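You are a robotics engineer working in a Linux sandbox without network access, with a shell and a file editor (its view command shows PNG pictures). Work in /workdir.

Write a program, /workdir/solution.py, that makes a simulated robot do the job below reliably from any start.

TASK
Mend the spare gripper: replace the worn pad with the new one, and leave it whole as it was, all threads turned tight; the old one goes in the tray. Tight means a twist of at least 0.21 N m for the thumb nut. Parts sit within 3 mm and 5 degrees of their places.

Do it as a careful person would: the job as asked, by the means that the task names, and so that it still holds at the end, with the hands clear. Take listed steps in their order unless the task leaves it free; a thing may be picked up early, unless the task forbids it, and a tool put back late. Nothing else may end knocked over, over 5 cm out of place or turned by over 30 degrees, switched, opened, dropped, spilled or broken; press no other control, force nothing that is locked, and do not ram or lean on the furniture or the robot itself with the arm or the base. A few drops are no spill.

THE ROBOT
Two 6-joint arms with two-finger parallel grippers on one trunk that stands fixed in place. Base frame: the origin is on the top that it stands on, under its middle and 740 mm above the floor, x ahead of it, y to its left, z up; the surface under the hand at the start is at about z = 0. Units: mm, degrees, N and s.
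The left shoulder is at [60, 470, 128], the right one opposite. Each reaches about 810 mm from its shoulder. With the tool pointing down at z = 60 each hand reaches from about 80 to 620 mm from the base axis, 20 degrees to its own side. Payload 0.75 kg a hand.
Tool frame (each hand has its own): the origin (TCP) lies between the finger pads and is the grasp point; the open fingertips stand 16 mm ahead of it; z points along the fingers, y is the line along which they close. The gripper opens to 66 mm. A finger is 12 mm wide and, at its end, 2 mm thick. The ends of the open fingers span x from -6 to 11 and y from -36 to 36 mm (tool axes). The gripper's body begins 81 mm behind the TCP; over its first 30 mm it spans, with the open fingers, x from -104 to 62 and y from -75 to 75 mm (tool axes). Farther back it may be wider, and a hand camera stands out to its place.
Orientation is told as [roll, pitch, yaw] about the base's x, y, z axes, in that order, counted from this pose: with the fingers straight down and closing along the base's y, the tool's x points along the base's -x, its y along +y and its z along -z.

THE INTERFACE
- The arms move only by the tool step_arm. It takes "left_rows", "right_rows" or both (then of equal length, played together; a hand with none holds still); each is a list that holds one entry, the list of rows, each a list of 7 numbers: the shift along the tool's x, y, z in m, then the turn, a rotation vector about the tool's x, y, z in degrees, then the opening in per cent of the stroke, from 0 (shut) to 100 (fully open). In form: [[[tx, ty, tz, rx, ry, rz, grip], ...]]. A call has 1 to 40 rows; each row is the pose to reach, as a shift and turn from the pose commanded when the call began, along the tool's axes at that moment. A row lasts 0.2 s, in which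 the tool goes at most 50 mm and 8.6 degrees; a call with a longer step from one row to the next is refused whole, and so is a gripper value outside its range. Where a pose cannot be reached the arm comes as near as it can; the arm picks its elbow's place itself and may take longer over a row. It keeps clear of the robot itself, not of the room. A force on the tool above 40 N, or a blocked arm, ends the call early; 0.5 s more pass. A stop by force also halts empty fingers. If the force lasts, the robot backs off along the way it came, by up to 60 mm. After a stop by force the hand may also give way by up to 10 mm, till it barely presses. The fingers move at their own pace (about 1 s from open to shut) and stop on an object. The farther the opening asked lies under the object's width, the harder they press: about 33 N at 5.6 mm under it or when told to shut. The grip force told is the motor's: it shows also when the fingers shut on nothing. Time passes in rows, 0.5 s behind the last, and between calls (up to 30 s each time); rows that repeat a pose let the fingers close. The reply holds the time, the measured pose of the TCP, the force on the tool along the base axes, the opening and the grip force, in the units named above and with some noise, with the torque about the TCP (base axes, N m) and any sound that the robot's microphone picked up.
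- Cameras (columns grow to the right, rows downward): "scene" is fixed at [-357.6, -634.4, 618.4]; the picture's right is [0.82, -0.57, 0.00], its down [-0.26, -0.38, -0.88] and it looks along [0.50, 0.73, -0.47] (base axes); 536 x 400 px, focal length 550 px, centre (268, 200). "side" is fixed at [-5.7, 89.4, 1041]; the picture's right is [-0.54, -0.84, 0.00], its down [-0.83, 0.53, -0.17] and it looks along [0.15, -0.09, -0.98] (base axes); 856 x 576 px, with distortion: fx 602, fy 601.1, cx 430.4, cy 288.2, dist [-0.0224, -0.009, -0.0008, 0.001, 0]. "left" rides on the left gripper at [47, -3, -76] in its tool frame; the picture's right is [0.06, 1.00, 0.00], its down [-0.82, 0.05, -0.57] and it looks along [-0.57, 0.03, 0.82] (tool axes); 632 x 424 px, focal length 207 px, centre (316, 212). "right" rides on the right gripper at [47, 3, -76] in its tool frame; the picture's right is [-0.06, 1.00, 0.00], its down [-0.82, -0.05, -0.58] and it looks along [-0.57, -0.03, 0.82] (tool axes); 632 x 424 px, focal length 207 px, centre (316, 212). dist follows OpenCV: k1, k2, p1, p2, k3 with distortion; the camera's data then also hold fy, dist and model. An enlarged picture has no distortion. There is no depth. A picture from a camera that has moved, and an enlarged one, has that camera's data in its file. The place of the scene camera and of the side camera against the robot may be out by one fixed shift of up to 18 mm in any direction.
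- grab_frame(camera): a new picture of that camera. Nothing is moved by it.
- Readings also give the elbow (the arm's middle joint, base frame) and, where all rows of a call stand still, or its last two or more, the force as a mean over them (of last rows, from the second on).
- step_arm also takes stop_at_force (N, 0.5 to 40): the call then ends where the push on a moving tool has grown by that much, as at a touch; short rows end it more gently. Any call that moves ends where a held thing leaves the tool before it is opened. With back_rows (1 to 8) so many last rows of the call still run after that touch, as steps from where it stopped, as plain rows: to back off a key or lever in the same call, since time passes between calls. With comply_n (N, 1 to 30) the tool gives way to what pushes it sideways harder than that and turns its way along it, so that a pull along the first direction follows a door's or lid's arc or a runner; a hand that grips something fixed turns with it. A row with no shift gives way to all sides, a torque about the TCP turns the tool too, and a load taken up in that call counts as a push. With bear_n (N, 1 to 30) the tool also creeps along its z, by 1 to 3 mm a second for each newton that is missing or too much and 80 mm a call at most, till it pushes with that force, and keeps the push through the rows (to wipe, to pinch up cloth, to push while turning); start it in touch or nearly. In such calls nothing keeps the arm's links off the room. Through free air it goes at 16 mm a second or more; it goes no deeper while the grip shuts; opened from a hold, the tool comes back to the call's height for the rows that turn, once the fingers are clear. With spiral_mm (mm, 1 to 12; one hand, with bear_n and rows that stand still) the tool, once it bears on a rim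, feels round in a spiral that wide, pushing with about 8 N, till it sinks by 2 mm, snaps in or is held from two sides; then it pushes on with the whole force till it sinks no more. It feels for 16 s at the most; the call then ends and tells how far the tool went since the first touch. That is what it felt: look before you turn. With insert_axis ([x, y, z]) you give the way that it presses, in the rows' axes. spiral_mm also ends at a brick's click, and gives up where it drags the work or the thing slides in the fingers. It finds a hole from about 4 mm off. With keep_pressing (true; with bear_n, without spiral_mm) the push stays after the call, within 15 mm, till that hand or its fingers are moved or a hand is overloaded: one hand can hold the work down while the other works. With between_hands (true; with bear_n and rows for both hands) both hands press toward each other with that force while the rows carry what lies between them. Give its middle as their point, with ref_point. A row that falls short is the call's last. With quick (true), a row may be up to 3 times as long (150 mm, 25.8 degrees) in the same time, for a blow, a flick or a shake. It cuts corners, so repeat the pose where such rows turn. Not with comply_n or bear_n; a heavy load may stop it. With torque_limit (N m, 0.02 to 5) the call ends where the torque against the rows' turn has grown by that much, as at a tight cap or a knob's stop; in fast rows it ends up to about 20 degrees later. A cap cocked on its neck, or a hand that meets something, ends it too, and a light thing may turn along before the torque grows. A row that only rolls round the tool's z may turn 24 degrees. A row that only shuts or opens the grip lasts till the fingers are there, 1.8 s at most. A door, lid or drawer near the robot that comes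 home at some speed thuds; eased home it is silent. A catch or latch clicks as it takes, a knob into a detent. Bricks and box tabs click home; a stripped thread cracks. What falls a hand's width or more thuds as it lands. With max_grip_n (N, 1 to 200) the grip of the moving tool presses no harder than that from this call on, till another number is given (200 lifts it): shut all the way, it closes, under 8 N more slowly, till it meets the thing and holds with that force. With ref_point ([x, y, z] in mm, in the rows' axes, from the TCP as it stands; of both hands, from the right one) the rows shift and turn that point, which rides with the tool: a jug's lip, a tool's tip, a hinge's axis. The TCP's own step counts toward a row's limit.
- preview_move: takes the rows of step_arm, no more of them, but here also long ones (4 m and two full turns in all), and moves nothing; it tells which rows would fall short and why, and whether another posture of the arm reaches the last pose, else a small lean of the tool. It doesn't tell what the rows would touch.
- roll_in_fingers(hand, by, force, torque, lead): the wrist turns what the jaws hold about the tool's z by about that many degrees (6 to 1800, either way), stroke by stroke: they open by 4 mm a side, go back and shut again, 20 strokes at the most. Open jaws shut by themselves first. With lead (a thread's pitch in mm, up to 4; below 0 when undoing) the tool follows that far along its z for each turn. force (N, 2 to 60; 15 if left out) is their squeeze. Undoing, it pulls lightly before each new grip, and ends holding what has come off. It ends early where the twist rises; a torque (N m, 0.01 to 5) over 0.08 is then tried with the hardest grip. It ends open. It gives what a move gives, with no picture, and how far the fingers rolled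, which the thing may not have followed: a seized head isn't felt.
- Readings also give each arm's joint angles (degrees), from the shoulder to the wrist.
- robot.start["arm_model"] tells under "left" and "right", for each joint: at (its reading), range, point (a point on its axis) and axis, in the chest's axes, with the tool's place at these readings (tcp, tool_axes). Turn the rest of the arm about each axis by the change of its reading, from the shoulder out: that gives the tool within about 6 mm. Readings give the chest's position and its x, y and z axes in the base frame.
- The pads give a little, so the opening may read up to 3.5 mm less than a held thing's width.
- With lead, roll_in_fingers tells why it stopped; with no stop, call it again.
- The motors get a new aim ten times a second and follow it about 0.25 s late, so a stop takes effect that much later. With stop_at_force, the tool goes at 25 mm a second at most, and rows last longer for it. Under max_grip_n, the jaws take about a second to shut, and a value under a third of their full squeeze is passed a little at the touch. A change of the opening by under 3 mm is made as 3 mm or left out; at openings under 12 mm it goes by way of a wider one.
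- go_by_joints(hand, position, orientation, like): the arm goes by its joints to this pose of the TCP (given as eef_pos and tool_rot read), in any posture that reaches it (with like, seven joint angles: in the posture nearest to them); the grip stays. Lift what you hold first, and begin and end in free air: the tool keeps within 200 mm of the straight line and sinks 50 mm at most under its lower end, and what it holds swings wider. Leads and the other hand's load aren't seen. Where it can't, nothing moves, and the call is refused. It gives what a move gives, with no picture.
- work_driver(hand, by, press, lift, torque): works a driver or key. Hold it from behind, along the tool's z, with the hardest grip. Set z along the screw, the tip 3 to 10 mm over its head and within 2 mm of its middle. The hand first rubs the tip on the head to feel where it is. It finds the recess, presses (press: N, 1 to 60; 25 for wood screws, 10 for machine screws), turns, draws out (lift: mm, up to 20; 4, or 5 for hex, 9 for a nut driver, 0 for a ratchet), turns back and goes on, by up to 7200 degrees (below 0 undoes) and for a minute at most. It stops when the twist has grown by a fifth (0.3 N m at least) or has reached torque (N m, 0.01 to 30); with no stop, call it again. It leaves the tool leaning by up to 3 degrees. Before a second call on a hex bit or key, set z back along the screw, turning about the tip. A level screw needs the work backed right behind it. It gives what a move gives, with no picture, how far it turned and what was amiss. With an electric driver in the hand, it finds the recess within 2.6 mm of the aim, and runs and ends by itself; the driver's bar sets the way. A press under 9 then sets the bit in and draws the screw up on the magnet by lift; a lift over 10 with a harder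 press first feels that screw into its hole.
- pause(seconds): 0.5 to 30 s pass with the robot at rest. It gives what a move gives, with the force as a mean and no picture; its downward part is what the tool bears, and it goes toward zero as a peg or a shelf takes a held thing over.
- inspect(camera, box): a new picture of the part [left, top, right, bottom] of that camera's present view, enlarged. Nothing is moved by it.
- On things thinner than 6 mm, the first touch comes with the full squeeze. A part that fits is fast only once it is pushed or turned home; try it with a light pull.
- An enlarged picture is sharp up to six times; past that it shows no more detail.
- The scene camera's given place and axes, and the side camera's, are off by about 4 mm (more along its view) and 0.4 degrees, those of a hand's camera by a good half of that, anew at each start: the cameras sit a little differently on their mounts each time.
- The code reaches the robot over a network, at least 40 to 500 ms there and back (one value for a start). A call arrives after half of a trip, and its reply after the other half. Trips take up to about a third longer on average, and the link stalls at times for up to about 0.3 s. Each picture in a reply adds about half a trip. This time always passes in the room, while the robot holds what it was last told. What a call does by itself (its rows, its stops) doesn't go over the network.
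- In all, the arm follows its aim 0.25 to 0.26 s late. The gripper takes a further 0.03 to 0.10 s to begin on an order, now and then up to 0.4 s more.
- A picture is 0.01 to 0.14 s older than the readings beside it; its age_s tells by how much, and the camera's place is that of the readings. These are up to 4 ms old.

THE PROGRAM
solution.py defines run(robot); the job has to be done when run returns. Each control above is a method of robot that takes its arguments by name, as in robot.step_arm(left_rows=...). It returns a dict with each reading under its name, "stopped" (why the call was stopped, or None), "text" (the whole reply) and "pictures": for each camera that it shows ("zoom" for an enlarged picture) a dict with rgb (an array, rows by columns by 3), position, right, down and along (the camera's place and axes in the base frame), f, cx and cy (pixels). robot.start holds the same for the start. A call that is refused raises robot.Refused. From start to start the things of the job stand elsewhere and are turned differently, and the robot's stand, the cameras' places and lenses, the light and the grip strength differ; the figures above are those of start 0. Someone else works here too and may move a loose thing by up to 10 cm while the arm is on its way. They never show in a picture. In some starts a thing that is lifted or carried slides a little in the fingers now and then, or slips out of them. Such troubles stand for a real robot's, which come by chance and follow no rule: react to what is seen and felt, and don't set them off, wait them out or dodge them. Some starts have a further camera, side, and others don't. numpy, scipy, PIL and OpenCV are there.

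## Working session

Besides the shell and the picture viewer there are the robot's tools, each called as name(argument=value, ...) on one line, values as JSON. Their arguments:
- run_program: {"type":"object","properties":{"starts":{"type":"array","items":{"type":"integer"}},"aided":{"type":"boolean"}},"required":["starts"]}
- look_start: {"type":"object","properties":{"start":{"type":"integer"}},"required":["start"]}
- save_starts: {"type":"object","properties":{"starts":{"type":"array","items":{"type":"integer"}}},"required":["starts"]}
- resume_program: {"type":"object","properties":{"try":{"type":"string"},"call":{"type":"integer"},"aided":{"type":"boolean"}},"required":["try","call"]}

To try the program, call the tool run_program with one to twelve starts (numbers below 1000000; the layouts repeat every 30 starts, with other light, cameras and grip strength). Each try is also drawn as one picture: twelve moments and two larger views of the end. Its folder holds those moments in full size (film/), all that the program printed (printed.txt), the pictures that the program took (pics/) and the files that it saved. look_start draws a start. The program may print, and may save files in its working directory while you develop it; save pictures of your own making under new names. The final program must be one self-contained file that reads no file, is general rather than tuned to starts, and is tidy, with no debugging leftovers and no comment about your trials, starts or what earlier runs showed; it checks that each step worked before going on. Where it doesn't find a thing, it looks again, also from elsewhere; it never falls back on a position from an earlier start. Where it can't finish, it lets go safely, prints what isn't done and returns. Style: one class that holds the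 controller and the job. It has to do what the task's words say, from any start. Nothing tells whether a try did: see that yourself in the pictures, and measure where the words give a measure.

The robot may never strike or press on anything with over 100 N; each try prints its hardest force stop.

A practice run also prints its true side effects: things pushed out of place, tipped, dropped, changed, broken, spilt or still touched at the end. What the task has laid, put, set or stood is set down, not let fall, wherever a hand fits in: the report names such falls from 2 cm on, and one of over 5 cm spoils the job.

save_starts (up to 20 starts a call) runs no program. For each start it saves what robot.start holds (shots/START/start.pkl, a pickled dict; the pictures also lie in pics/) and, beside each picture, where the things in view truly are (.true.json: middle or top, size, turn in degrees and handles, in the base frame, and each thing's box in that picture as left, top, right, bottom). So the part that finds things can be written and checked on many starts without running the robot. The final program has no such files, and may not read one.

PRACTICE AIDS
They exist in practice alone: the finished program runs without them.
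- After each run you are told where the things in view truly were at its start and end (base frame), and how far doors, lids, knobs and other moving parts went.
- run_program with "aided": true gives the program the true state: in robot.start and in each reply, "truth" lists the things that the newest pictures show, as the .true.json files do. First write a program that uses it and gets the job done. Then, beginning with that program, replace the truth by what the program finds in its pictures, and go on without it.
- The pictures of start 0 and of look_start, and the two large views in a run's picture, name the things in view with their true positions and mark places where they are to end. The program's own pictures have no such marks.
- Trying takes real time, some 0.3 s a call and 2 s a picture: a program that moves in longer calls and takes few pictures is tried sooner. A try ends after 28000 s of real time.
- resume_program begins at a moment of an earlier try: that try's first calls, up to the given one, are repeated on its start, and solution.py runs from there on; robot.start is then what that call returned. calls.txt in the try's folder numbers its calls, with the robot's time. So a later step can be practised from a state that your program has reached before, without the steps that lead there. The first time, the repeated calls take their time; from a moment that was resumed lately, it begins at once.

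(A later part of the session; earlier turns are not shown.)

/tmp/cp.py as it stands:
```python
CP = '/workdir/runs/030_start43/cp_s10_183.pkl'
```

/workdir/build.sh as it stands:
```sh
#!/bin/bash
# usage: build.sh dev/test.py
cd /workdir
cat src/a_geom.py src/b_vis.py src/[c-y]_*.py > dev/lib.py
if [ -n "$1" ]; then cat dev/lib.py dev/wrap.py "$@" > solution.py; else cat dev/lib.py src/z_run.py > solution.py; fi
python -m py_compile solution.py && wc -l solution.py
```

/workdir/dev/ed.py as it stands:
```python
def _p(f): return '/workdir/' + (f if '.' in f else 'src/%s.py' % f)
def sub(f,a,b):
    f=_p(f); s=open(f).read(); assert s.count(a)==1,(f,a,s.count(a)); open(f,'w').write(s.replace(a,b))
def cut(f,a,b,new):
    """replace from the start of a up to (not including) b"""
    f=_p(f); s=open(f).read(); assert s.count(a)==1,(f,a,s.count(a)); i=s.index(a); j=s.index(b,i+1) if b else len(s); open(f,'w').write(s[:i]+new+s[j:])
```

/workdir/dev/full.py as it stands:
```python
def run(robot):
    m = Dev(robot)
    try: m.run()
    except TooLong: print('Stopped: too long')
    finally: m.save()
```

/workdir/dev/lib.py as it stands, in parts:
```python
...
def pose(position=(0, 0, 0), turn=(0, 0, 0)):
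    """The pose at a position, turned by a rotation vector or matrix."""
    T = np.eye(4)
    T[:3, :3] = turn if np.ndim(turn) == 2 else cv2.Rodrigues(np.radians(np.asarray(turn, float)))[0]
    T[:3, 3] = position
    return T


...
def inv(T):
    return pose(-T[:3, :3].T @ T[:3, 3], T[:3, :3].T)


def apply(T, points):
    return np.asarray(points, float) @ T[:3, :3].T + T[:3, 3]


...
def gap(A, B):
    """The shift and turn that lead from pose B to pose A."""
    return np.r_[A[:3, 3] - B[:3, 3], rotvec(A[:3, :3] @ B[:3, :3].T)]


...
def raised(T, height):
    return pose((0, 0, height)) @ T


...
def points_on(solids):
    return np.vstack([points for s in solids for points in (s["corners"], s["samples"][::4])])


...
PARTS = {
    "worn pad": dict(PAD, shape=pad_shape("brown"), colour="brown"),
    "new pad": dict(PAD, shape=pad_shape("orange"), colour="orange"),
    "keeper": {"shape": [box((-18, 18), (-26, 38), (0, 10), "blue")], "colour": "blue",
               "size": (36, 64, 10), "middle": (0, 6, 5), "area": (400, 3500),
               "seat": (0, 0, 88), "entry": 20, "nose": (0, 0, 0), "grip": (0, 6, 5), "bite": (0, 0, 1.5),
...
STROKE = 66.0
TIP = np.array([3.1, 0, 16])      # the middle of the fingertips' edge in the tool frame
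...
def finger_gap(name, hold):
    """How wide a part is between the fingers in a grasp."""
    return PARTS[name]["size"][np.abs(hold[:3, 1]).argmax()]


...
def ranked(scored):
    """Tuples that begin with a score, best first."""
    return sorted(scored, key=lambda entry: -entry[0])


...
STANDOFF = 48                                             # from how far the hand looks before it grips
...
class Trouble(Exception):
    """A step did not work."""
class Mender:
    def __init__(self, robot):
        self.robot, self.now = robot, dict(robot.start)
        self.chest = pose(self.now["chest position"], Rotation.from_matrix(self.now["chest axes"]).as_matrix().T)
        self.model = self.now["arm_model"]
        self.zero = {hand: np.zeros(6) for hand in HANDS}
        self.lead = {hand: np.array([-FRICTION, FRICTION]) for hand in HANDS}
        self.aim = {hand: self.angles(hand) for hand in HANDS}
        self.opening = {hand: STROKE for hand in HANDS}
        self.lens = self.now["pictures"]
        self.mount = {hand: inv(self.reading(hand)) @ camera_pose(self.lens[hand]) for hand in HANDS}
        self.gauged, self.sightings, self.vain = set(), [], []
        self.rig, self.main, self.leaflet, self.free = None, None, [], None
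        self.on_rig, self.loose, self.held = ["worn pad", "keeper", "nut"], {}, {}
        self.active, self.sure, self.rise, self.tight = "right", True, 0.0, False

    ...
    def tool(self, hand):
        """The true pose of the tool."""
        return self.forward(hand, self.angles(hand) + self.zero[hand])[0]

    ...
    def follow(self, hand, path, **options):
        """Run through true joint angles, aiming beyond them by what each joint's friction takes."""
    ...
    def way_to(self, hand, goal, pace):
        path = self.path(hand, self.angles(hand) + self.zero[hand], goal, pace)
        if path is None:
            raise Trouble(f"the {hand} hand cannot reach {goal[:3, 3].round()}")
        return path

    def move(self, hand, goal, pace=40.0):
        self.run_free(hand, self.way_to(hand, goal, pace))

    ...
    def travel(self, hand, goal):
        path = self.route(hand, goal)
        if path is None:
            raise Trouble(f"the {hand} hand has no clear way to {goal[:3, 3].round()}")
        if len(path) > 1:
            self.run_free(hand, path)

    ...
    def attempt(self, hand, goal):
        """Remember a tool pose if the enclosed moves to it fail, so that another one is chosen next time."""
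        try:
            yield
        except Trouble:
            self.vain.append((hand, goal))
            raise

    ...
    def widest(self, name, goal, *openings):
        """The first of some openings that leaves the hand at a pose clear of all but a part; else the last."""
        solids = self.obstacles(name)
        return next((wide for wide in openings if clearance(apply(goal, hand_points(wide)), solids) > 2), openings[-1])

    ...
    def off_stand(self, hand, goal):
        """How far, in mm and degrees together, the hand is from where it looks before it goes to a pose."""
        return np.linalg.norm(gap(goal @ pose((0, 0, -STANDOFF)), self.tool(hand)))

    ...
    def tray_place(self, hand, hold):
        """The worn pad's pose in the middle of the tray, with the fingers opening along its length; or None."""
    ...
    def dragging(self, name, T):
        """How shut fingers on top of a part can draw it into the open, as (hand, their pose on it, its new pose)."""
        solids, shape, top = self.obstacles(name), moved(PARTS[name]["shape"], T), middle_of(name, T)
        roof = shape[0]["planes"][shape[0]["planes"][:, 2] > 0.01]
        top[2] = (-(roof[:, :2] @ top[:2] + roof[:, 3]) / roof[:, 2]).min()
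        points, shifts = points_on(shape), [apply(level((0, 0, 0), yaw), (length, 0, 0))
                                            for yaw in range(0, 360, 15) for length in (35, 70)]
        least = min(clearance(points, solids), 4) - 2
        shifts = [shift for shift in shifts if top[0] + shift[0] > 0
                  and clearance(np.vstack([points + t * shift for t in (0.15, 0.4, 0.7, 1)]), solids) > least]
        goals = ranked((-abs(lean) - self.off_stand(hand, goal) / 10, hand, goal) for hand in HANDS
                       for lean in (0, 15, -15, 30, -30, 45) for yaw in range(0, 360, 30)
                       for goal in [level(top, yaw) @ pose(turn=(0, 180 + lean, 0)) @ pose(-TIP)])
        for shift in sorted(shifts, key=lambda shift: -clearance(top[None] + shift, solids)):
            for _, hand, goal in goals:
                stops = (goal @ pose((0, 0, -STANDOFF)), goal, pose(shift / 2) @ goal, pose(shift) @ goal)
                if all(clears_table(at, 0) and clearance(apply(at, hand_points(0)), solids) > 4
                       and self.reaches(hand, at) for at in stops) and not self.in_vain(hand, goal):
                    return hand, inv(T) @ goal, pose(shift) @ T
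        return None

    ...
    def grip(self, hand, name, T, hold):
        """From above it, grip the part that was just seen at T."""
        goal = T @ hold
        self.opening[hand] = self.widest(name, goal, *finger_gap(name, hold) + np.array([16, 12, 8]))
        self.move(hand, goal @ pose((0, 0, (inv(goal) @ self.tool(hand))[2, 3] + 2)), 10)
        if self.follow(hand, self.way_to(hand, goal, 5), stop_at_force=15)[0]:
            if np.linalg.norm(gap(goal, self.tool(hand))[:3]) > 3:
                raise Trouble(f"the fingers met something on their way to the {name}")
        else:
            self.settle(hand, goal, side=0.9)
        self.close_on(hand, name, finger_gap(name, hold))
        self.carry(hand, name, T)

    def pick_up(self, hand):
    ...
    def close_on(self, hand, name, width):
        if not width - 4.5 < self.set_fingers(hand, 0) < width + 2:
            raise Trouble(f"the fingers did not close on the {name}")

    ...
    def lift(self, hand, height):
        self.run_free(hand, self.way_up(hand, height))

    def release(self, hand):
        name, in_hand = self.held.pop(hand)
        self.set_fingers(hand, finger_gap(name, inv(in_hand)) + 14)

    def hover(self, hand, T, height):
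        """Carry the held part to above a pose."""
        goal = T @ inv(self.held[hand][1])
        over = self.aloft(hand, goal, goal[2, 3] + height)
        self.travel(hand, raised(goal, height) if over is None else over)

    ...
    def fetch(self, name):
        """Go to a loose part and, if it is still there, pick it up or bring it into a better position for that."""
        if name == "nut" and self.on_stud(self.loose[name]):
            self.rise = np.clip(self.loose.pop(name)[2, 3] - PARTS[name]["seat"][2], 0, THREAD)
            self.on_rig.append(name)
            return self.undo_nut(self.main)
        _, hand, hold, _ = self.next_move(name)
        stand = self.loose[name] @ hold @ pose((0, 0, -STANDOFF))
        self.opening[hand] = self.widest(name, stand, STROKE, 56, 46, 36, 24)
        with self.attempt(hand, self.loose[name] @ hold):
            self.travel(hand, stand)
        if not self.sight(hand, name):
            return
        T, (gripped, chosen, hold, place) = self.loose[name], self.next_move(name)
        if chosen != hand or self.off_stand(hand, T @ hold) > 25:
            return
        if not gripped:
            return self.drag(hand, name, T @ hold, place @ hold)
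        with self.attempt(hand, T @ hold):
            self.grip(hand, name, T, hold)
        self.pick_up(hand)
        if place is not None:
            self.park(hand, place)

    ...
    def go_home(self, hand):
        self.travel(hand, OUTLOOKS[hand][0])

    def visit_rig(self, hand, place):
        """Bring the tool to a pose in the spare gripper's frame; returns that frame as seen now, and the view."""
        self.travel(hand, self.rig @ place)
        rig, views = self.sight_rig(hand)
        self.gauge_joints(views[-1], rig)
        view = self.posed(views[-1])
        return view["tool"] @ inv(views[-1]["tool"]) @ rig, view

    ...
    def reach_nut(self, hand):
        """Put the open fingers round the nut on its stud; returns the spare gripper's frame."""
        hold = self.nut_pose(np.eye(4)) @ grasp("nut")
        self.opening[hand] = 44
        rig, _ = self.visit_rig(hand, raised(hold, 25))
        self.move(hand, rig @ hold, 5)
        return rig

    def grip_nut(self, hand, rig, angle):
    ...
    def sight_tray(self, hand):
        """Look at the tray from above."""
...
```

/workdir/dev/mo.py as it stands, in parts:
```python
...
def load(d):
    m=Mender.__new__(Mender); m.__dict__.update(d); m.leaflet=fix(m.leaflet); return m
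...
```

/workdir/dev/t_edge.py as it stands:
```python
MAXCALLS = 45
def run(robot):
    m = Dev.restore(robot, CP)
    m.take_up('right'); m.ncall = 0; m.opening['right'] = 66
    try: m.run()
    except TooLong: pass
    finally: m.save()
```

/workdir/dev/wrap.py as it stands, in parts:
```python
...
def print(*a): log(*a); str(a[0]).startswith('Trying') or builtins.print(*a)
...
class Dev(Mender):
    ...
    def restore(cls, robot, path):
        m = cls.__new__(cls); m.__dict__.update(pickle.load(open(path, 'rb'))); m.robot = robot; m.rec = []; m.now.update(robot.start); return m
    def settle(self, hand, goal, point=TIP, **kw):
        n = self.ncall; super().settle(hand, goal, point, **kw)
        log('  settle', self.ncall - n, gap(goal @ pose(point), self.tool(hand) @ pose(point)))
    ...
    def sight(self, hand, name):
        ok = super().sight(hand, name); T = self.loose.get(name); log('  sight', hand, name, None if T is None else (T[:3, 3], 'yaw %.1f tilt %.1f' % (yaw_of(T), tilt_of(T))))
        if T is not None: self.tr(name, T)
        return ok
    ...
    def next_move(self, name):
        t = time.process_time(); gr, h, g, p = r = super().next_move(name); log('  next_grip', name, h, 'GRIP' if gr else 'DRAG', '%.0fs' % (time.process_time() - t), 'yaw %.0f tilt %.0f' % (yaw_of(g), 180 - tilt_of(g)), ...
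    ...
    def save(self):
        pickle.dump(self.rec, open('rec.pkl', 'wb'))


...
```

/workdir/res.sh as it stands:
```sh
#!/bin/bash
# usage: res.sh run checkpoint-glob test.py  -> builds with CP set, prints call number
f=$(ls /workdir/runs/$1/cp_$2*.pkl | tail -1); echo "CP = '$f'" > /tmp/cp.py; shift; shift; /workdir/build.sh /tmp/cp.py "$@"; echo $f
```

resume_program(try="029_start43", call=182, aided=true)

```text
start 43: the program ran to its end; ended at 464 s after 46 calls; force stops 0; side effects: none; picture: runs/034_start43/film.png
truly, at the start (base frame, mm): finger pad middle [270.0, 124.0, 88.0], turned 90.0 degrees; pad keeper middle [270.0, 162.0, 93.0], turned 90.0 degrees; new pad middle [108.0, 55.0, 26.0], turned -121.0 degrees; pad keeper middle [270.0, -22.0, 93.0], turned -90.0 degrees; thumb nut middle [270.0, 168.0, 107.0], turned -90.0 degrees; thumb nut middle [270.0, -28.0, 107.0], turned -90.0 degrees; worn pad middle [270.0, 16.0, 88.0], turned -90.0 degrees; scrap tray top [236.0, -203.0, 4.0], turned -60.0 degrees; leaflet middle [511.0, -21.0, 133.0], turned -93.0 degrees; tray middle [236.0, -203.0, 15.0], turned -60.0 degrees
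truly, at the end (base frame, mm): finger pad middle [270.0, 124.0, 88.0], turned 90.0 degrees; pad keeper middle [270.0, 162.0, 93.0], turned 90.0 degrees; new pad middle [270.0, 16.0, 88.0], turned -89.0 degrees; pad keeper middle [140.0, -41.0, 18.0], turned -90.0 degrees; thumb nut middle [270.0, 168.0, 107.0], turned -90.0 degrees; thumb nut middle [142.0, -117.0, 9.0], turned -165.0 degrees; worn pad middle [239.0, -198.0, 30.0], turned 30.0 degrees; scrap tray top [236.0, -203.0, 4.0], turned -60.0 degrees; tray middle [236.0, -203.0, 15.0], turned -60.0 degrees; leaflet middle [511.0, -21.0, 133.0], turned -93.0 degrees
```

```bash
cd /workdir && cut -c1-200 runs/034_start43/log.txt | grep -v checkpoint
```

```text
STEP ['new pad'] held {} loose {'nut': [140.0, -120.0, 0.0], 'keeper': [140.0, -46.0, 0.0], 'worn pad': [234.0, -202.0, 1.0], 'tray': [235.0, -202.0, 0.0]} binned True
  next_grip keeper right GRIP 0s yaw 90 tilt 0 None
  sight right keeper None
STEP ['new pad'] held {} loose {'nut': [140.0, -120.0, 0.0], 'worn pad': [234.0, -202.0, 1.0], 'tray': [235.0, -202.0, 0.0]} binned True
  fit 1 share 0.66 moved [-0. -0.  0. -0.  0. -0.] at [129.93 -35.15  18.79] yaw -179.6 tilt 98.4
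  make_out 0.65
  locate keeper [138.42 -36.46   5.  ] (array([134.92, -41.11,  18.06]), 'yaw -179.6 tilt 98.4') 24 [0.72, 0.72, 0.72, 0.72] cpu 22 fit 1
     truth keeper [140.0, -41.0, 18.0] -90.0 90 mine-true [-5.08 -0.11  0.06] yaw -179.6 tilt 98.4
STEP ['new pad'] held {} loose {'nut': [140.0, -120.0, 0.0], 'worn pad': [234.0, -202.0, 1.0], 'tray': [235.0, -202.0, 0.0], 'keeper': [130.0, -35.0, 19.0]} binned True
  next_grip keeper right DRAG 0s yaw -166 tilt 98 (array([129.93,  34.85,  18.79]), 'tilt 98')
  fit 2 share 0.43 moved [ 0.6  -0.46 -0.87 -0.11  0.01 -0.11] at [135.52 -41.57  17.19] yaw -0.1 tilt 0.1
  holes keeper 0.00 0.00 tilt 98 
  fit refine 0.24
  sight right keeper None
STEP ['new pad'] held {} loose {'nut': [140.0, -120.0, 0.0], 'worn pad': [234.0, -202.0, 1.0], 'tray': [235.0, -202.0, 0.0]} binned True
  fit 3 share 0.57 moved [-0. -0.  0.  0. -0. -0.] at [139.78 -47.3   18.78] yaw 0.4 tilt 81.3
  make_out 0.63
  locate keeper [139.02 -35.57   5.  ] (array([134.79, -41.33,  19.48]), 'yaw 0.4 tilt 81.3') 24 [0.71, 0.7, 0.7, 0.7] cpu 20 fit 3
     truth keeper [140.0, -41.0, 18.0] -90.0 90 mine-true [-5.21 -0.33  1.48] yaw 0.4 tilt 81.3
STEP ['new pad'] held {} loose {'nut': [140.0, -120.0, 0.0], 'worn pad': [234.0, -202.0, 1.0], 'tray': [235.0, -202.0, 0.0], 'keeper': [140.0, -47.0, 19.0]} binned True
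  next_grip keeper right DRAG 0s yaw -15 tilt 81 (array([139.78,  22.7 ,  18.78]), 'tilt 81')
  sight right keeper None
STEP ['new pad'] held {} loose {'nut': [140.0, -120.0, 0.0], 'worn pad': [234.0, -202.0, 1.0], 'tray': [235.0, -202.0, 0.0]} binned True
  fit 4 share 0.45 moved [-0.  0.  0. -0. -0.  0.] at [139.97 -48.11  19.52] yaw 0.6 tilt 81.2
  make_out 0.63
  locate keeper [138.96 -35.74   5.  ] (array([134.97, -42.14,  20.11]), 'yaw 0.6 tilt 81.2') 24 [0.71, 0.71, 0.71, 0.71] cpu 21 fit 4
     truth keeper [140.0, -41.0, 18.0] -90.0 90 mine-true [-5.03 -1.14  2.11] yaw 0.6 tilt 81.2
STEP ['new pad'] held {} loose {'nut': [140.0, -120.0, 0.0], 'worn pad': [234.0, -202.0, 1.0], 'tray': [235.0, -202.0, 0.0], 'keeper': [140.0, -48.0, 20.0]} binned True
  next_grip keeper right DRAG 0s yaw -2 tilt 81 (array([139.97, -13.11,  19.52]), 'tilt 81')
  sight right keeper None
STEP ['new pad'] held {} loose {'nut': [140.0, -120.0, 0.0], 'worn pad': [234.0, -202.0, 1.0], 'tray': [235.0, -202.0, 0.0]} binned True
FAILED too long
```

```bash
cd /workdir && python - <<'E'
import pickle, numpy as np, glob
np.set_printoptions(precision=2,suppress=True,linewidth=200)
H=[];M=[]
for f in glob.glob('runs/02[56]_start*/cp_s*.pkl'):
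    d=pickle.load(open(f,'rb'))
    if d['free'] is None: continue
    l=d['lead'][d['active']]; H.append((l[1]-l[0])/2); M.append(l.mean(0))
H=np.array(H);M=np.array(M)
for p in (0,2,10,50,90,98,100): print(p,np.percentile(H,p,axis=0),np.percentile(M,p,axis=0))
E
grep -h -A1 "next_grip" runs/02[56]_start*/log.txt | grep -c settle
```

```text
0 [ 0.08  0.14  0.26 -0.13 -0.1   0.05] [-0.64 -1.11 -0.77 -0.82 -0.58 -0.69]
2 [ 0.12  0.29  0.28 -0.02 -0.05  0.11] [-0.33 -0.81 -0.63 -0.43 -0.34 -0.57]
10 [0.17 0.37 0.36 0.06 0.01 0.18] [-0.16 -0.58 -0.39 -0.11 -0.16 -0.32]
50 [0.27 0.52 0.46 0.17 0.1  0.28] [-0.   -0.11 -0.14  0.13  0.06 -0.03]
90 [0.37 0.68 0.56 0.3  0.22 0.42] [0.11 0.16 0.11 0.73 0.34 0.14]
98 [0.44 0.78 0.69 0.45 0.32 0.52] [0.21 0.43 0.28 0.94 0.5  0.32]
100 [0.47 1.04 1.11 0.51 0.37 0.69] [0.35 0.64 0.77 1.11 0.68 0.64]
67
```

```bash
cd /workdir/dev && cat > /tmp/e.py <<'E'
from ed import *
cut('f_job','''        goal = T @ hold
        self.opening[hand] = self.widest(name, goal, *finger_gap''','''        self.close_on(hand, name, finger_gap(name, hold))''','''        goal = T @ hold
        self.opening[hand] = self.widest(name, goal, *finger_gap(name, hold) + np.array([16, 12, 8]))
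        back = (inv(goal) @ self.tool(hand))[2, 3] + 2
        clear = max(apply(inv(hold), points_on(PARTS[name]["shape"]))[:, 2].min() - TIP[2] - 9, back + 3)
        self.move(hand, goal @ pose((0, 0, back)), 10)
        for stop, side, height in ((goal @ pose((0, 0, clear)), 1.5, 4), (goal, 0.9, 1.2)):
            if not self.follow(hand, self.way_to(hand, stop, 5), stop_at_force=15)[0]:
                self.settle(hand, stop, side=side, height=height)
            elif np.linalg.norm(gap(goal, self.tool(hand))[:3]) > 3:
                raise Trouble(f"the fingers met something on their way to the {name}")
''')
sub('f_job','''"""From above it, grip the part that was just seen at T."""''','''"""Line the fingers up just clear of the part that was seen at T, then go down and grip it."""''')
sub('f_job','''        rig, _ = self.visit_rig(hand, raised(hold, 25))
        self.move(hand, rig @ hold, 5)
''','''        rig, _ = self.visit_rig(hand, raised(hold, 25))
        self.settle(hand, raised(rig @ hold, 22), side=2, height=4, lean=1.5)
        self.move(hand, rig @ hold, 5)
''')
cut('f_job','''        _, hand, hold, _ = self.next_move(name)
''','''        if not gripped:''','''        known, (_, hand, hold, _) = self.loose[name], self.next_move(name)
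        planned, stand = known @ hold, known @ hold @ pose((0, 0, -STANDOFF))
        self.opening[hand] = self.widest(name, stand, STROKE, 56, 46, 36, 24)
        with self.attempt(hand, planned):
            self.travel(hand, stand)
        self.visits += 1
        if not self.sight(hand, name):
            if self.visits < 3:
                return
            self.loose[name] = known    # it keeps being found here, but shows badly from this side
        T, (gripped, chosen, hold, place) = self.loose[name], self.next_move(name)
        if chosen != hand or self.off_stand(hand, T @ hold) > 25:
            if self.visits > 3:
                self.vain.append((hand, planned))
            return
        self.visits = 0
''')
sub('c_arm','''self.gauged, self.sightings, self.vain = set(), [], []''','''self.gauged, self.sightings, self.vain, self.visits = set(), [], [], 0''')
sub('e_plan','''        goals = ranked((-abs(lean) - self.off_stand''','''        if name == "keeper" and abs(T[2, 2]) < 0.5:     # drawn across, a keeper on its edge tips onto its face
            shifts = [shift for shift in shifts if abs(shift @ T[:3, 2]) > 0.85 * np.linalg.norm(shift)] or shifts
        goals = ranked((-abs(lean) - self.off_stand''')
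E
PYTHONPATH=. python /tmp/e.py && cd .. && sed -i "s/m.rec = \[\]; m.now.update(robot.start); return m/m.rec = []; m.now.update(robot.start); m.__dict__.setdefault('visits', 0); return m/" dev/wrap.py && sed -i 's/MAXCALLS = 45/MAXCALLS = 130/' dev/t_edge.py && ./res.sh 030_start43 s10 dev/t_edge.py
```

```text
1942 solution.py
/workdir/runs/030_start43/cp_s10_183.pkl
```

resume_program(try="029_start43", call=182, aided=true)

```text
start 43: the program ran to its end; ended at 585 s after 131 calls; force stops 0; side effects: grip nut right is still touched; picture: runs/035_start43/film.png
truly, at the start (base frame, mm): finger pad middle [270.0, 124.0, 88.0], turned 90.0 degrees; pad keeper middle [270.0, 162.0, 93.0], turned 90.0 degrees; new pad middle [108.0, 55.0, 26.0], turned -121.0 degrees; pad keeper middle [270.0, -22.0, 93.0], turned -90.0 degrees; thumb nut middle [270.0, 168.0, 107.0], turned -90.0 degrees; thumb nut middle [270.0, -28.0, 107.0], turned -90.0 degrees; worn pad middle [270.0, 16.0, 88.0], turned -90.0 degrees; scrap tray top [236.0, -203.0, 4.0], turned -60.0 degrees; leaflet middle [511.0, -21.0, 133.0], turned -93.0 degrees; tray middle [236.0, -203.0, 15.0], turned -60.0 degrees
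truly, at the end (base frame, mm): finger pad middle [270.0, 124.0, 88.0], turned 90.0 degrees; pad keeper middle [270.0, 162.0, 93.0], turned 90.0 degrees; new pad middle [270.0, 16.0, 88.0], turned -90.0 degrees; pad keeper middle [270.0, -22.0, 93.0], turned -90.0 degrees; thumb nut middle [270.0, 168.0, 107.0], turned -90.0 degrees; thumb nut middle [270.0, -28.0, 113.0], turned 24.0 degrees; worn pad middle [239.0, -198.0, 30.0], turned 30.0 degrees; scrap tray top [236.0, -203.0, 4.0], turned -60.0 degrees; tray middle [236.0, -203.0, 15.0], turned -60.0 degrees; leaflet middle [511.0, -21.0, 133.0], turned -93.0 degrees
```

```bash
cd /workdir && cut -c1-170 runs/035_start43/log.txt | grep -v -E "checkpoint|  fit|holes|zero|make_out" | sed 's/loose.*keeper/../'
```

```text
STEP ['new pad'] held {} ..': [140.0, -46.0, 0.0], 'worn pad': [234.0, -202.0, 1.0], 'tray': [235.0, -202.0, 0.0]} binned True
  next_grip keeper right GRIP 0s yaw 90 tilt 0 None
  sight right keeper None
STEP ['new pad'] held {} loose {'nut': [140.0, -120.0, 0.0], 'worn pad': [234.0, -202.0, 1.0], 'tray': [235.0, -202.0, 0.0]} binned True
  locate keeper [138.56 -36.07   5.  ] (array([134.95, -41.83,  17.27]), 'yaw -179.6 tilt 81.7') 23 [0.69, 0.69, 0.52, 0.52] cpu 21 fit 1
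     truth keeper [140.0, -41.0, 18.0] -90.0 90 mine-true [-5.05 -0.83 -0.73] yaw -179.6 tilt 81.7
STEP ['new pad'] held {} ..': [140.0, -36.0, 17.0]} binned True
  next_grip keeper right DRAG 0s yaw 166 tilt 82 (array([106.05, -44.85,  16.53]), 'tilt 82')
  sight right keeper None
STEP ['new pad'] held {} loose {'nut': [140.0, -120.0, 0.0], 'worn pad': [234.0, -202.0, 1.0], 'tray': [235.0, -202.0, 0.0]} binned True
  locate keeper [139.1  -36.19   5.  ] (array([134.69, -42.04,  19.72]), 'yaw 0.4 tilt 81.2') 24 [0.72, 0.72, 0.72, 0.71] cpu 22 fit 3
     truth keeper [140.0, -41.0, 18.0] -90.0 90 mine-true [-5.31 -1.04  1.72] yaw 0.4 tilt 81.2
STEP ['new pad'] held {} ..': [140.0, -48.0, 19.0]} binned True
  next_grip keeper right DRAG 0s yaw -16 tilt 81 (array([105.86, -57.08,  19.06]), 'tilt 81')
  sight right keeper None
  next_grip keeper right DRAG 0s yaw -16 tilt 81 (array([105.86, -57.08,  19.06]), 'tilt 81')
  sink 5 [ 0.43 -0.43 -4.24 -0.53 -0.07 -0.1 ] over floor 8.3 F [0.3, -1.7, 4.4]
  lower 6 [-1.03  0.49  1.71  0.48  0.34  0.1 ] F [0.3, -1.7, 4.4] None
STEP ['new pad'] held {} loose {'nut': [140.0, -120.0, 0.0], 'worn pad': [234.0, -202.0, 1.0], 'tray': [235.0, -202.0, 0.0]} binned True
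  locate keeper [128.25 -44.11   5.  ] (array([127.07, -42.45,   3.41]), 'yaw 6.1 tilt 0.2') 20 [0.77, 0.77, 0.77, 0.77] cpu 20 fit 5
     truth keeper [129.0, -42.0, 5.0] -84.0 0 mine-true [-1.93 -0.45 -1.59] yaw 0.1 tilt 0.2
STEP ['new pad'] held {} ..': [128.0, -48.0, -2.0]} binned True
  next_grip keeper right GRIP 0s yaw -90 tilt 0 None
  sight right keeper (array([128.47, -49.37,  -0.81]), 'yaw 5.8 tilt 0.3')
     truth keeper [129.0, -42.0, 5.0] -84.0 0 mine-true [-1.13 -1.42 -0.78] yaw -0.2 tilt 0.3
  next_grip keeper right GRIP 0s yaw -90 tilt 0 None
  settle 0 [ 0.46  0.65  1.32  0.15 -0.12 -0.02]
  settle 3 [-0.01 -0.11  0.88 -0.17  0.02 -0.07]
  held True keeper [0.04 7.79 3.15] tool z in part [ 0.   -0.01 -1.  ] open 35.3
     truth keeper [129.0, -42.0, 45.0] -84.0 0 mine-true [-1.07 -2.12 -0.64] yaw -0.2 tilt 1.3
STEP ['new pad'] held {'right': 'keeper'} loose {'nut': [140.0, -120.0, 0.0], 'worn pad': [234.0, -202.0, 1.0], 'tray': [235.0, -202.0, 0.0]} binned True
  held True keeper [0.08 7.79 3.11] tool z in part [ 0.01 -0.01 -1.  ] open 35.3
     truth keeper [269.0, -23.0, 120.0] -90.0 2 mine-true [-1.31 -0.51  0.57] yaw -0.2 tilt 0.7
  settle 4 [ 0.08 -0.18 -0.37 -0.29  0.17 -0.01]
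  sink 12 [-0.02  0.76 -6.06 -0.5   0.4  -0.11] over floor 2.4 F [-0.6, -2.0, 4.2]
  STOP 87 stopped in row 5 (right hand): it sank and bears again, or is held from two sides; the commanded pose is now the measured one [0.3, -0.2, 1.2]
  sink 6 [ 0.27  0.01 -0.52 -0.3   0.1  -0.01] over floor 8.4 F [-2.8, -4.4, 9.1]
  lower 7 [-0.58  1.27  1.56  0.71 -0.24  0.14] F [-2.8, -4.4, 9.1] None
  at_seat keeper True
STEP ['new pad', 'keeper'] held {} loose {'nut': [140.0, -120.0, 0.0], 'worn pad': [234.0, -202.0, 1.0], 'tray': [235.0, -202.0, 0.0]} binned True
  next_grip nut right GRIP 1s yaw 90 tilt 0 None
  sight right nut (array([ 141.7 , -116.82,    0.99]), 'yaw -9.6 tilt 0.0')
     truth nut [142.0, -117.0, 9.0] -165.0 0 mine-true [-0.3   0.18  0.99] yaw 65.4 tilt 0.0
  next_grip nut right GRIP 1s yaw 90 tilt 0 None
  settle 0 [-0.27  0.27 -0.03  0.13  0.07 -0.05]
  settle 0 [-0.03  0.5   0.13  0.12  0.02  0.09]
  held True nut [-0.1  -4.18  7.98] tool z in part [ 0. -0. -1.] open 28.9
     truth nut [143.0, -117.0, 51.0] -165.0 0 mine-true [-0.84  0.66  0.11] yaw 65.6 tilt 0.3
STEP ['new pad', 'keeper'] held {'right': 'nut'} loose {'worn pad': [234.0, -202.0, 1.0], 'tray': [235.0, -202.0, 0.0]} binned True
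  held True nut [3.36 2.27 7.64] tool z in part [-0.01  0.   -1.  ] open 28.9
     truth nut [270.0, -29.0, 127.0] -31.0 1 mine-true [-1.52  1.18  0.61] yaw -58.5 tilt 0.6
  settle 2 [-0.02 -0.16  0.31 -0.04 -0.09  0.22]
  sink 13 [ 0.24 -0.84 -6.26 -0.88  0.25 -0.09] over floor 3.5 F [-1.6, -5.4, 5.0]
FAILED too long
```

```bash
cd /workdir && cat > dev/t_fall.py <<'E'
def run(robot):
    m = Dev.restore(robot, CP)
    try:
        h = 'right'
        m.sight_tray(h)
        T = m.tray_place(h, inv(m.held[h][1]))
        m.hover(h, T, 70)
        m.release(h)
        m.lift(h, 40)
        m.go_home(h)
    finally: m.save()
E
./res.sh 026_start31 s08 dev/t_fall.py
```

```text
1946 solution.py
/workdir/runs/026_start31/cp_s08_111.pkl
```

resume_program(try="026_start31", call=111, aided=true)

```text
start 31: the program ran to its end; ended at 237 s after 8 calls; force stops 0; side effects: none; picture: runs/036_start31/film.png
truly, at the start (base frame, mm): finger pad middle [270.0, 24.0, 88.0], turned 90.0 degrees; pad keeper middle [270.0, 62.0, 93.0], turned 90.0 degrees; new pad middle [155.0, 40.0, 26.0], turned -143.0 degrees; pad keeper middle [270.0, -122.0, 93.0], turned -90.0 degrees; thumb nut middle [270.0, 68.0, 107.0], turned -90.0 degrees; thumb nut middle [270.0, -128.0, 107.0], turned -90.0 degrees; worn pad middle [270.0, -84.0, 88.0], turned -90.0 degrees; scrap tray top [287.0, -290.0, 4.0], turned -88.0 degrees; tray middle [287.0, -290.0, 15.0], turned -88.0 degrees; leaflet middle [551.0, -60.0, 133.0], turned -95.0 degrees
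truly, at the end (base frame, mm): finger pad middle [270.0, 24.0, 88.0], turned 90.0 degrees; pad keeper middle [270.0, 62.0, 93.0], turned 90.0 degrees; new pad middle [155.0, 40.0, 26.0], turned -143.0 degrees; pad keeper middle [138.0, -222.0, 5.0], turned 180.0 degrees; thumb nut middle [270.0, 68.0, 107.0], turned -90.0 degrees; thumb nut middle [205.0, -186.0, 9.0], turned 5.0 degrees; worn pad middle [286.0, -288.0, 30.0], turned 1.0 degrees; scrap tray top [287.0, -290.0, 4.0], turned -88.0 degrees; tray middle [287.0, -290.0, 15.0], turned -88.0 degrees
```

```bash
cd /workdir && ./build.sh dev/full.py
```

```text
1939 solution.py
```

run_program(starts=[54,55,56,57,58,59,60,61,62,63,64,71], aided=true)

```text
start 54: the program ran to its end; ended at 552 s after 332 calls; force stops 0; side effects: none; picture: runs/037_start54/film.png
truly, at the start (base frame, mm): finger pad middle [270.0, 74.0, 88.0], turned 90.0 degrees; pad keeper middle [270.0, 112.0, 93.0], turned 90.0 degrees; new pad middle [353.0, -84.0, 26.0], turned 173.0 degrees; pad keeper middle [270.0, -72.0, 93.0], turned -90.0 degrees; thumb nut middle [270.0, 118.0, 107.0], turned -90.0 degrees; thumb nut middle [270.0, -78.0, 107.0], turned -90.0 degrees; worn pad middle [270.0, -34.0, 88.0], turned -90.0 degrees; scrap tray top [155.0, -234.0, 4.0], turned -102.0 degrees; leaflet middle [564.0, 56.0, 133.0], turned -98.0 degrees; tray middle [155.0, -234.0, 15.0], turned -102.0 degrees
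truly, at the end (base frame, mm): finger pad middle [270.0, 74.0, 88.0], turned 90.0 degrees; pad keeper middle [270.0, 112.0, 93.0], turned 90.0 degrees; new pad middle [270.0, -35.0, 88.0], turned -90.0 degrees; pad keeper middle [270.0, -72.0, 93.0], turned -90.0 degrees; thumb nut middle [270.0, 118.0, 107.0], turned -90.0 degrees; thumb nut middle [270.0, -78.0, 107.0], turned 120.0 degrees; worn pad middle [161.0, -235.0, 30.0], turned -12.0 degrees; scrap tray top [155.0, -234.0, 4.0], turned -102.0 degrees; tray middle [155.0, -234.0, 15.0], turned -102.0 degrees
The new pad is in, the nut is tight and the worn pad is in the tray.

start 55: the program ran to its end; ended at 727 s after 313 calls; force stops 0; side effects: none; picture: runs/037_start55/film.png
truly, at the start (base frame, mm): finger pad middle [270.0, 24.0, 88.0], turned 90.0 degrees; pad keeper middle [270.0, 62.0, 93.0], turned 90.0 degrees; new pad middle [200.0, 182.0, 26.0], turned 144.0 degrees; pad keeper middle [270.0, -122.0, 93.0], turned -90.0 degrees; thumb nut middle [270.0, 68.0, 107.0], turned -90.0 degrees; thumb nut middle [270.0, -128.0, 107.0], turned -90.0 degrees; worn pad middle [270.0, -84.0, 88.0], turned -90.0 degrees; scrap tray top [190.0, -258.0, 4.0], turned -99.0 degrees; tray middle [190.0, -258.0, 15.0], turned -99.0 degrees; leaflet middle [553.0, -78.0, 133.0], turned -87.0 degrees
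truly, at the end (base frame, mm): finger pad middle [270.0, 24.0, 88.0], turned 90.0 degrees; pad keeper middle [270.0, 62.0, 93.0], turned 90.0 degrees; new pad middle [270.0, -84.0, 88.0], turned -91.0 degrees; pad keeper middle [270.0, -122.0, 93.0], turned -90.0 degrees; thumb nut middle [270.0, 68.0, 107.0], turned -90.0 degrees; thumb nut middle [270.0, -128.0, 107.0], turned -68.0 degrees; worn pad middle [195.0, -259.0, 30.0], turned -9.0 degrees; scrap tray top [190.0, -258.0, 4.0], turned -99.0 degrees; tray middle [190.0, -258.0, 15.0], turned -99.0 degrees
The new pad is in, the nut is tight and the worn pad is in the tray.

start 56: the program ran to its end; ended at 582 s after 309 calls; force stops 0; side effects: none; picture: runs/037_start56/film.png
truly, at the start (base frame, mm): finger pad middle [270.0, 74.0, 88.0], turned 90.0 degrees; pad keeper middle [270.0, 112.0, 93.0], turned 90.0 degrees; new pad middle [145.0, 111.0, 26.0], turned -116.0 degrees; pad keeper middle [270.0, -72.0, 93.0], turned -90.0 degrees; thumb nut middle [270.0, 118.0, 107.0], turned -90.0 degrees; thumb nut middle [270.0, -78.0, 107.0], turned -90.0 degrees; worn pad middle [270.0, -34.0, 88.0], turned -90.0 degrees; scrap tray top [266.0, -256.0, 4.0], turned -116.0 degrees; leaflet middle [560.0, -27.0, 133.0], turned -83.0 degrees; tray middle [266.0, -256.0, 15.0], turned -116.0 degrees
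truly, at the end (base frame, mm): finger pad middle [270.0, 74.0, 88.0], turned 90.0 degrees; pad keeper middle [270.0, 112.0, 93.0], turned 90.0 degrees; new pad middle [270.0, -35.0, 88.0], turned -90.0 degrees; pad keeper middle [269.0, -72.0, 93.0], turned -89.0 degrees; thumb nut middle [270.0, 118.0, 107.0], turned -90.0 degrees; thumb nut middle [270.0, -78.0, 107.0], turned -63.0 degrees; worn pad middle [269.0, -257.0, 30.0], turned -26.0 degrees; scrap tray top [266.0, -256.0, 4.0], turned -116.0 degrees; tray middle [266.0, -256.0, 15.0], turned -116.0 degrees
The new pad is in, the nut is tight and the worn pad is in the tray.

start 57: the program ran to its end; ended at 973 s after 458 calls; force stops 0; side effects: none; picture: runs/037_start57/film.png
truly, at the start (base frame, mm): finger pad middle [270.0, 74.0, 88.0], turned 90.0 degrees; pad keeper middle [270.0, 112.0, 93.0], turned 90.0 degrees; new pad middle [273.0, 290.0, 26.0], turned 121.0 degrees; pad keeper middle [270.0, -72.0, 93.0], turned -90.0 degrees; thumb nut middle [270.0, 118.0, 107.0], turned -90.0 degrees; thumb nut middle [270.0, -78.0, 107.0], turned -90.0 degrees; worn pad middle [270.0, -34.0, 88.0], turned -90.0 degrees; scrap tray top [139.0, -204.0, 4.0], turned -52.0 degrees; leaflet middle [548.0, -53.0, 133.0], turned -72.0 degrees; tray middle [139.0, -204.0, 15.0], turned -52.0 degrees; work gloves middle [602.0, 459.0, 13.0], turned -102.0 degrees
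truly, at the end (base frame, mm): finger pad middle [270.0, 74.0, 88.0], turned 90.0 degrees; pad keeper middle [270.0, 112.0, 93.0], turned 90.0 degrees; new pad middle [270.0, -34.0, 88.0], turned -90.0 degrees; pad keeper middle [270.0, -72.0, 93.0], turned -90.0 degrees; thumb nut middle [270.0, 118.0, 107.0], turned -90.0 degrees; thumb nut middle [270.0, -78.0, 107.0], turned -28.0 degrees; worn pad middle [145.0, -200.0, 30.0], turned 38.0 degrees; scrap tray top [139.0, -204.0, 4.0], turned -52.0 degrees; tray middle [139.0, -204.0, 15.0], turned -52.0 degrees
The new pad is in, the nut is tight and the worn pad is in the tray.

start 58: the program ran to its end; ended at 553 s after 318 calls; force stops 0; side effects: none; picture: runs/037_start58/film.png
truly, at the start (base frame, mm): finger pad middle [270.0, -26.0, 88.0], turned 90.0 degrees; pad keeper middle [270.0, 12.0, 93.0], turned 90.0 degrees; new pad middle [214.0, 157.0, 26.0], turned -88.0 degrees; pad keeper middle [270.0, -172.0, 93.0], turned -90.0 degrees; thumb nut middle [270.0, 18.0, 107.0], turned -90.0 degrees; thumb nut middle [270.0, -178.0, 107.0], turned -90.0 degrees; worn pad middle [270.0, -134.0, 88.0], turned -90.0 degrees; scrap tray top [240.0, -358.0, 4.0], turned -86.0 degrees; leaflet middle [453.0, -207.0, 133.0], turned -89.0 degrees; tray middle [240.0, -358.0, 15.0], turned -86.0 degrees
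truly, at the end (base frame, mm): finger pad middle [270.0, -26.0, 88.0], turned 90.0 degrees; pad keeper middle [270.0, 12.0, 93.0], turned 90.0 degrees; new pad middle [270.0, -135.0, 88.0], turned -90.0 degrees; pad keeper middle [270.0, -172.0, 93.0], turned -90.0 degrees; thumb nut middle [270.0, 18.0, 107.0], turned -90.0 degrees; thumb nut middle [270.0, -178.0, 107.0], turned -57.0 degrees; worn pad middle [244.0, -354.0, 30.0], turned 4.0 degrees; scrap tray top [240.0, -358.0, 4.0], turned -86.0 degrees; tray middle [240.0, -358.0, 15.0], turned -86.0 degrees; leaflet middle [453.0, -207.0, 133.0], turned -89.0 degrees
The new pad is in, the nut is tight and the worn pad is in the tray.

start 59: the program ran to its end; ended at 691 s after 358 calls; force stops 0; side effects: none; picture: runs/037_start59/film.png
truly, at the start (base frame, mm): finger pad middle [270.0, 124.0, 88.0], turned 90.0 degrees; pad keeper middle [270.0, 162.0, 93.0], turned 90.0 degrees; new pad middle [55.0, 100.0, 26.0], turned -78.0 degrees; pad keeper middle [270.0, -22.0, 93.0], turned -90.0 degrees; thumb nut middle [270.0, 168.0, 107.0], turned -90.0 degrees; thumb nut middle [270.0, -28.0, 107.0], turned -90.0 degrees; worn pad middle [270.0, 16.0, 88.0], turned -90.0 degrees; scrap tray top [213.0, -215.0, 4.0], turned -91.0 degrees; leaflet middle [551.0, 10.0, 133.0], turned -93.0 degrees; tray middle [213.0, -215.0, 15.0], turned -91.0 degrees
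truly, at the end (base frame, mm): finger pad middle [270.0, 124.0, 88.0], turned 90.0 degrees; pad keeper middle [270.0, 162.0, 93.0], turned 90.0 degrees; new pad middle [270.0, 15.0, 88.0], turned -90.0 degrees; pad keeper middle [270.0, -22.0, 93.0], turned -90.0 degrees; thumb nut middle [270.0, 168.0, 107.0], turned -90.0 degrees; thumb nut middle [270.0, -28.0, 107.0], turned -155.0 degrees; worn pad middle [216.0, -213.0, 30.0], turned -1.0 degrees; scrap tray top [213.0, -215.0, 4.0], turned -91.0 degrees; tray middle [213.0, -215.0, 15.0], turned -91.0 degrees
The new pad is in, the nut is tight and the worn pad is in the tray.

start 60: the program ran to its end; ended at 644 s after 341 calls; force stops 0; side effects: none; picture: runs/037_start60/film.png
truly, at the start (base frame, mm): finger pad middle [220.0, 124.0, 88.0], turned 90.0 degrees; pad keeper middle [220.0, 162.0, 93.0], turned 90.0 degrees; new pad middle [69.0, 75.0, 26.0], turned -61.0 degrees; pad keeper middle [220.0, -22.0, 93.0], turned -90.0 degrees; thumb nut middle [220.0, 168.0, 107.0], turned -90.0 degrees; thumb nut middle [220.0, -28.0, 107.0], turned -90.0 degrees; worn pad middle [220.0, 16.0, 88.0], turned -90.0 degrees; scrap tray top [264.0, -232.0, 4.0], turned -67.0 degrees; leaflet middle [465.0, 77.0, 133.0], turned -91.0 degrees; tray middle [264.0, -232.0, 15.0], turned -67.0 degrees
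truly, at the end (base frame, mm): finger pad middle [220.0, 124.0, 88.0], turned 90.0 degrees; pad keeper middle [220.0, 162.0, 93.0], turned 90.0 degrees; new pad middle [220.0, 15.0, 88.0], turned -90.0 degrees; pad keeper middle [220.0, -22.0, 93.0], turned -90.0 degrees; thumb nut middle [220.0, 168.0, 107.0], turned -90.0 degrees; thumb nut middle [220.0, -28.0, 107.0], turned 99.0 degrees; worn pad middle [268.0, -228.0, 30.0], turned 24.0 degrees; scrap tray top [264.0, -232.0, 4.0], turned -67.0 degrees; tray middle [264.0, -232.0, 15.0], turned -67.0 degrees; leaflet middle [465.0, 77.0, 133.0], turned -91.0 degrees
The new pad is in, the nut is tight and the worn pad is in the tray.

start 61: the program ran to its end; ended at 409 s after 216 calls; force stops 0; side effects: none; picture: runs/037_start61/film.png
truly, at the start (base frame, mm): finger pad middle [270.0, 24.0, 88.0], turned 90.0 degrees; pad keeper middle [270.0, 62.0, 93.0], turned 90.0 degrees; new pad middle [155.0, 40.0, 26.0], turned -143.0 degrees; pad keeper middle [270.0, -122.0, 93.0], turned -90.0 degrees; thumb nut middle [270.0, 68.0, 107.0], turned -90.0 degrees; thumb nut middle [270.0, -128.0, 107.0], turned -90.0 degrees; worn pad middle [270.0, -84.0, 88.0], turned -90.0 degrees; scrap tray top [287.0, -290.0, 4.0], turned -88.0 degrees; tray middle [287.0, -290.0, 15.0], turned -88.0 degrees; leaflet middle [551.0, -60.0, 133.0], turned -95.0 degrees
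truly, at the end (base frame, mm): finger pad middle [270.0, 24.0, 88.0], turned 90.0 degrees; pad keeper middle [270.0, 62.0, 93.0], turned 90.0 degrees; new pad middle [110.0, -266.0, 14.0], turned 136.0 degrees; pad keeper middle [124.0, -163.0, 5.0], turned -91.0 degrees; thumb nut middle [270.0, 68.0, 107.0], turned -90.0 degrees; thumb nut middle [162.0, -221.0, 9.0], turned -70.0 degrees; worn pad middle [291.0, -288.0, 30.0], turned 2.0 degrees; scrap tray top [288.0, -290.0, 4.0], turned -88.0 degrees; tray middle [288.0, -290.0, 15.0], turned -88.0 degrees
Stopped, because something is in the way of the new pad. Not done: the new pad is not on the jaw; the keeper is not on the jaw; the nut is not on the jaw; the nut has not been tightened.

start 62: the program ran to its end; ended at 757 s after 345 calls; force stops 0; side effects: none; picture: runs/037_start62/film.png
truly, at the start (base frame, mm): finger pad middle [270.0, 124.0, 88.0], turned 90.0 degrees; pad keeper middle [270.0, 162.0, 93.0], turned 90.0 degrees; new pad middle [135.0, 52.0, 26.0], turned -46.0 degrees; pad keeper middle [270.0, -22.0, 93.0], turned -90.0 degrees; thumb nut middle [270.0, 168.0, 107.0], turned -90.0 degrees; thumb nut middle [270.0, -28.0, 107.0], turned -90.0 degrees; worn pad middle [270.0, 16.0, 88.0], turned -90.0 degrees; scrap tray top [151.0, -179.0, 4.0], turned -89.0 degrees; leaflet middle [469.0, -28.0, 133.0], turned -91.0 degrees; tray middle [151.0, -179.0, 15.0], turned -89.0 degrees
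truly, at the end (base frame, mm): finger pad middle [270.0, 124.0, 88.0], turned 90.0 degrees; pad keeper middle [270.0, 162.0, 93.0], turned 90.0 degrees; new pad middle [270.0, 15.0, 88.0], turned -90.0 degrees; pad keeper middle [271.0, -22.0, 93.0], turned -91.0 degrees; thumb nut middle [270.0, 168.0, 107.0], turned -90.0 degrees; thumb nut middle [270.0, -28.0, 107.0], turned 118.0 degrees; worn pad middle [155.0, -178.0, 30.0], turned 1.0 degrees; scrap tray top [151.0, -179.0, 4.0], turned -89.0 degrees; tray middle [151.0, -179.0, 15.0], turned -89.0 degrees
The new pad is in, the nut is tight and the worn pad is in the tray.

start 63: the program ran to its end; ended at 616 s after 316 calls; force stops 0; side effects: none; picture: runs/037_start63/film.png
truly, at the start (base frame, mm): finger pad middle [270.0, 24.0, 88.0], turned 90.0 degrees; pad keeper middle [270.0, 62.0, 93.0], turned 90.0 degrees; new pad middle [176.0, 156.0, 26.0], turned 47.0 degrees; pad keeper middle [270.0, -122.0, 93.0], turned -90.0 degrees; thumb nut middle [270.0, 68.0, 107.0], turned -90.0 degrees; thumb nut middle [270.0, -128.0, 107.0], turned -90.0 degrees; worn pad middle [270.0, -84.0, 88.0], turned -90.0 degrees; scrap tray top [237.0, -306.0, 4.0], turned -81.0 degrees; leaflet middle [470.0, -114.0, 133.0], turned -93.0 degrees; tray middle [237.0, -306.0, 15.0], turned -81.0 degrees
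truly, at the end (base frame, mm): finger pad middle [270.0, 24.0, 88.0], turned 90.0 degrees; pad keeper middle [270.0, 62.0, 93.0], turned 90.0 degrees; new pad middle [270.0, -84.0, 88.0], turned -90.0 degrees; pad keeper middle [270.0, -122.0, 93.0], turned -90.0 degrees; thumb nut middle [270.0, 68.0, 107.0], turned -90.0 degrees; thumb nut middle [270.0, -128.0, 107.0], turned -60.0 degrees; worn pad middle [241.0, -304.0, 30.0], turned 9.0 degrees; scrap tray top [237.0, -306.0, 4.0], turned -81.0 degrees; tray middle [237.0, -306.0, 15.0], turned -81.0 degrees; leaflet middle [470.0, -114.0, 133.0], turned -93.0 degrees
The new pad is in, the nut is tight and the worn pad is in the tray.

start 64: the program ran to its end; ended at 694 s after 340 calls; force stops 0; side effects: none; picture: runs/037_start64/film.png
truly, at the start (base frame, mm): finger pad middle [270.0, 24.0, 88.0], turned 90.0 degrees; pad keeper middle [270.0, 62.0, 93.0], turned 90.0 degrees; new pad middle [192.0, 228.0, 26.0], turned 147.0 degrees; pad keeper middle [270.0, -122.0, 93.0], turned -90.0 degrees; thumb nut middle [270.0, 68.0, 107.0], turned -90.0 degrees; thumb nut middle [270.0, -128.0, 107.0], turned -90.0 degrees; worn pad middle [270.0, -84.0, 88.0], turned -90.0 degrees; scrap tray top [176.0, -271.0, 4.0], turned -88.0 degrees; leaflet middle [525.0, -97.0, 133.0], turned -87.0 degrees; tray middle [176.0, -271.0, 15.0], turned -88.0 degrees
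truly, at the end (base frame, mm): finger pad middle [270.0, 24.0, 88.0], turned 90.0 degrees; pad keeper middle [270.0, 62.0, 93.0], turned 90.0 degrees; new pad middle [270.0, -84.0, 88.0], turned -90.0 degrees; pad keeper middle [270.0, -122.0, 93.0], turned -90.0 degrees; thumb nut middle [270.0, 68.0, 107.0], turned -90.0 degrees; thumb nut middle [270.0, -128.0, 107.0], turned -80.0 degrees; worn pad middle [183.0, -269.0, 30.0], turned 2.0 degrees; scrap tray top [176.0, -271.0, 4.0], turned -88.0 degrees; tray middle [176.0, -271.0, 15.0], turned -88.0 degrees; leaflet middle [525.0, -97.0, 133.0], turned -87.0 degrees
The new pad is in, the nut is tight and the worn pad is in the tray.

start 71: the program ran to its end; ended at 584 s after 324 calls; force stops 0; side effects: none; picture: runs/037_start71/film.png
truly, at the start (base frame, mm): finger pad middle [320.0, 74.0, 88.0], turned 90.0 degrees; pad keeper middle [320.0, 112.0, 93.0], turned 90.0 degrees; new pad middle [116.0, 183.0, 26.0], turned -141.0 degrees; pad keeper middle [320.0, -72.0, 93.0], turned -90.0 degrees; thumb nut middle [320.0, 118.0, 107.0], turned -90.0 degrees; thumb nut middle [320.0, -78.0, 107.0], turned -90.0 degrees; worn pad middle [320.0, -34.0, 88.0], turned -90.0 degrees; scrap tray top [320.0, -236.0, 4.0], turned -90.0 degrees; tray middle [320.0, -236.0, 15.0], turned -90.0 degrees; leaflet middle [594.0, -39.0, 133.0], turned -79.0 degrees
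truly, at the end (base frame, mm): finger pad middle [320.0, 74.0, 88.0], turned 90.0 degrees; pad keeper middle [320.0, 112.0, 93.0], turned 90.0 degrees; new pad middle [320.0, -35.0, 88.0], turned -90.0 degrees; pad keeper middle [320.0, -72.0, 93.0], turned -90.0 degrees; thumb nut middle [320.0, 118.0, 107.0], turned -90.0 degrees; thumb nut middle [320.0, -78.0, 107.0], turned -156.0 degrees; worn pad middle [325.0, -236.0, 30.0], turned 0.0 degrees; scrap tray top [320.0, -236.0, 4.0], turned -90.0 degrees; tray middle [320.0, -236.0, 15.0], turned -90.0 degrees
The new pad is in, the nut is tight and the worn pad is in the tray.
```

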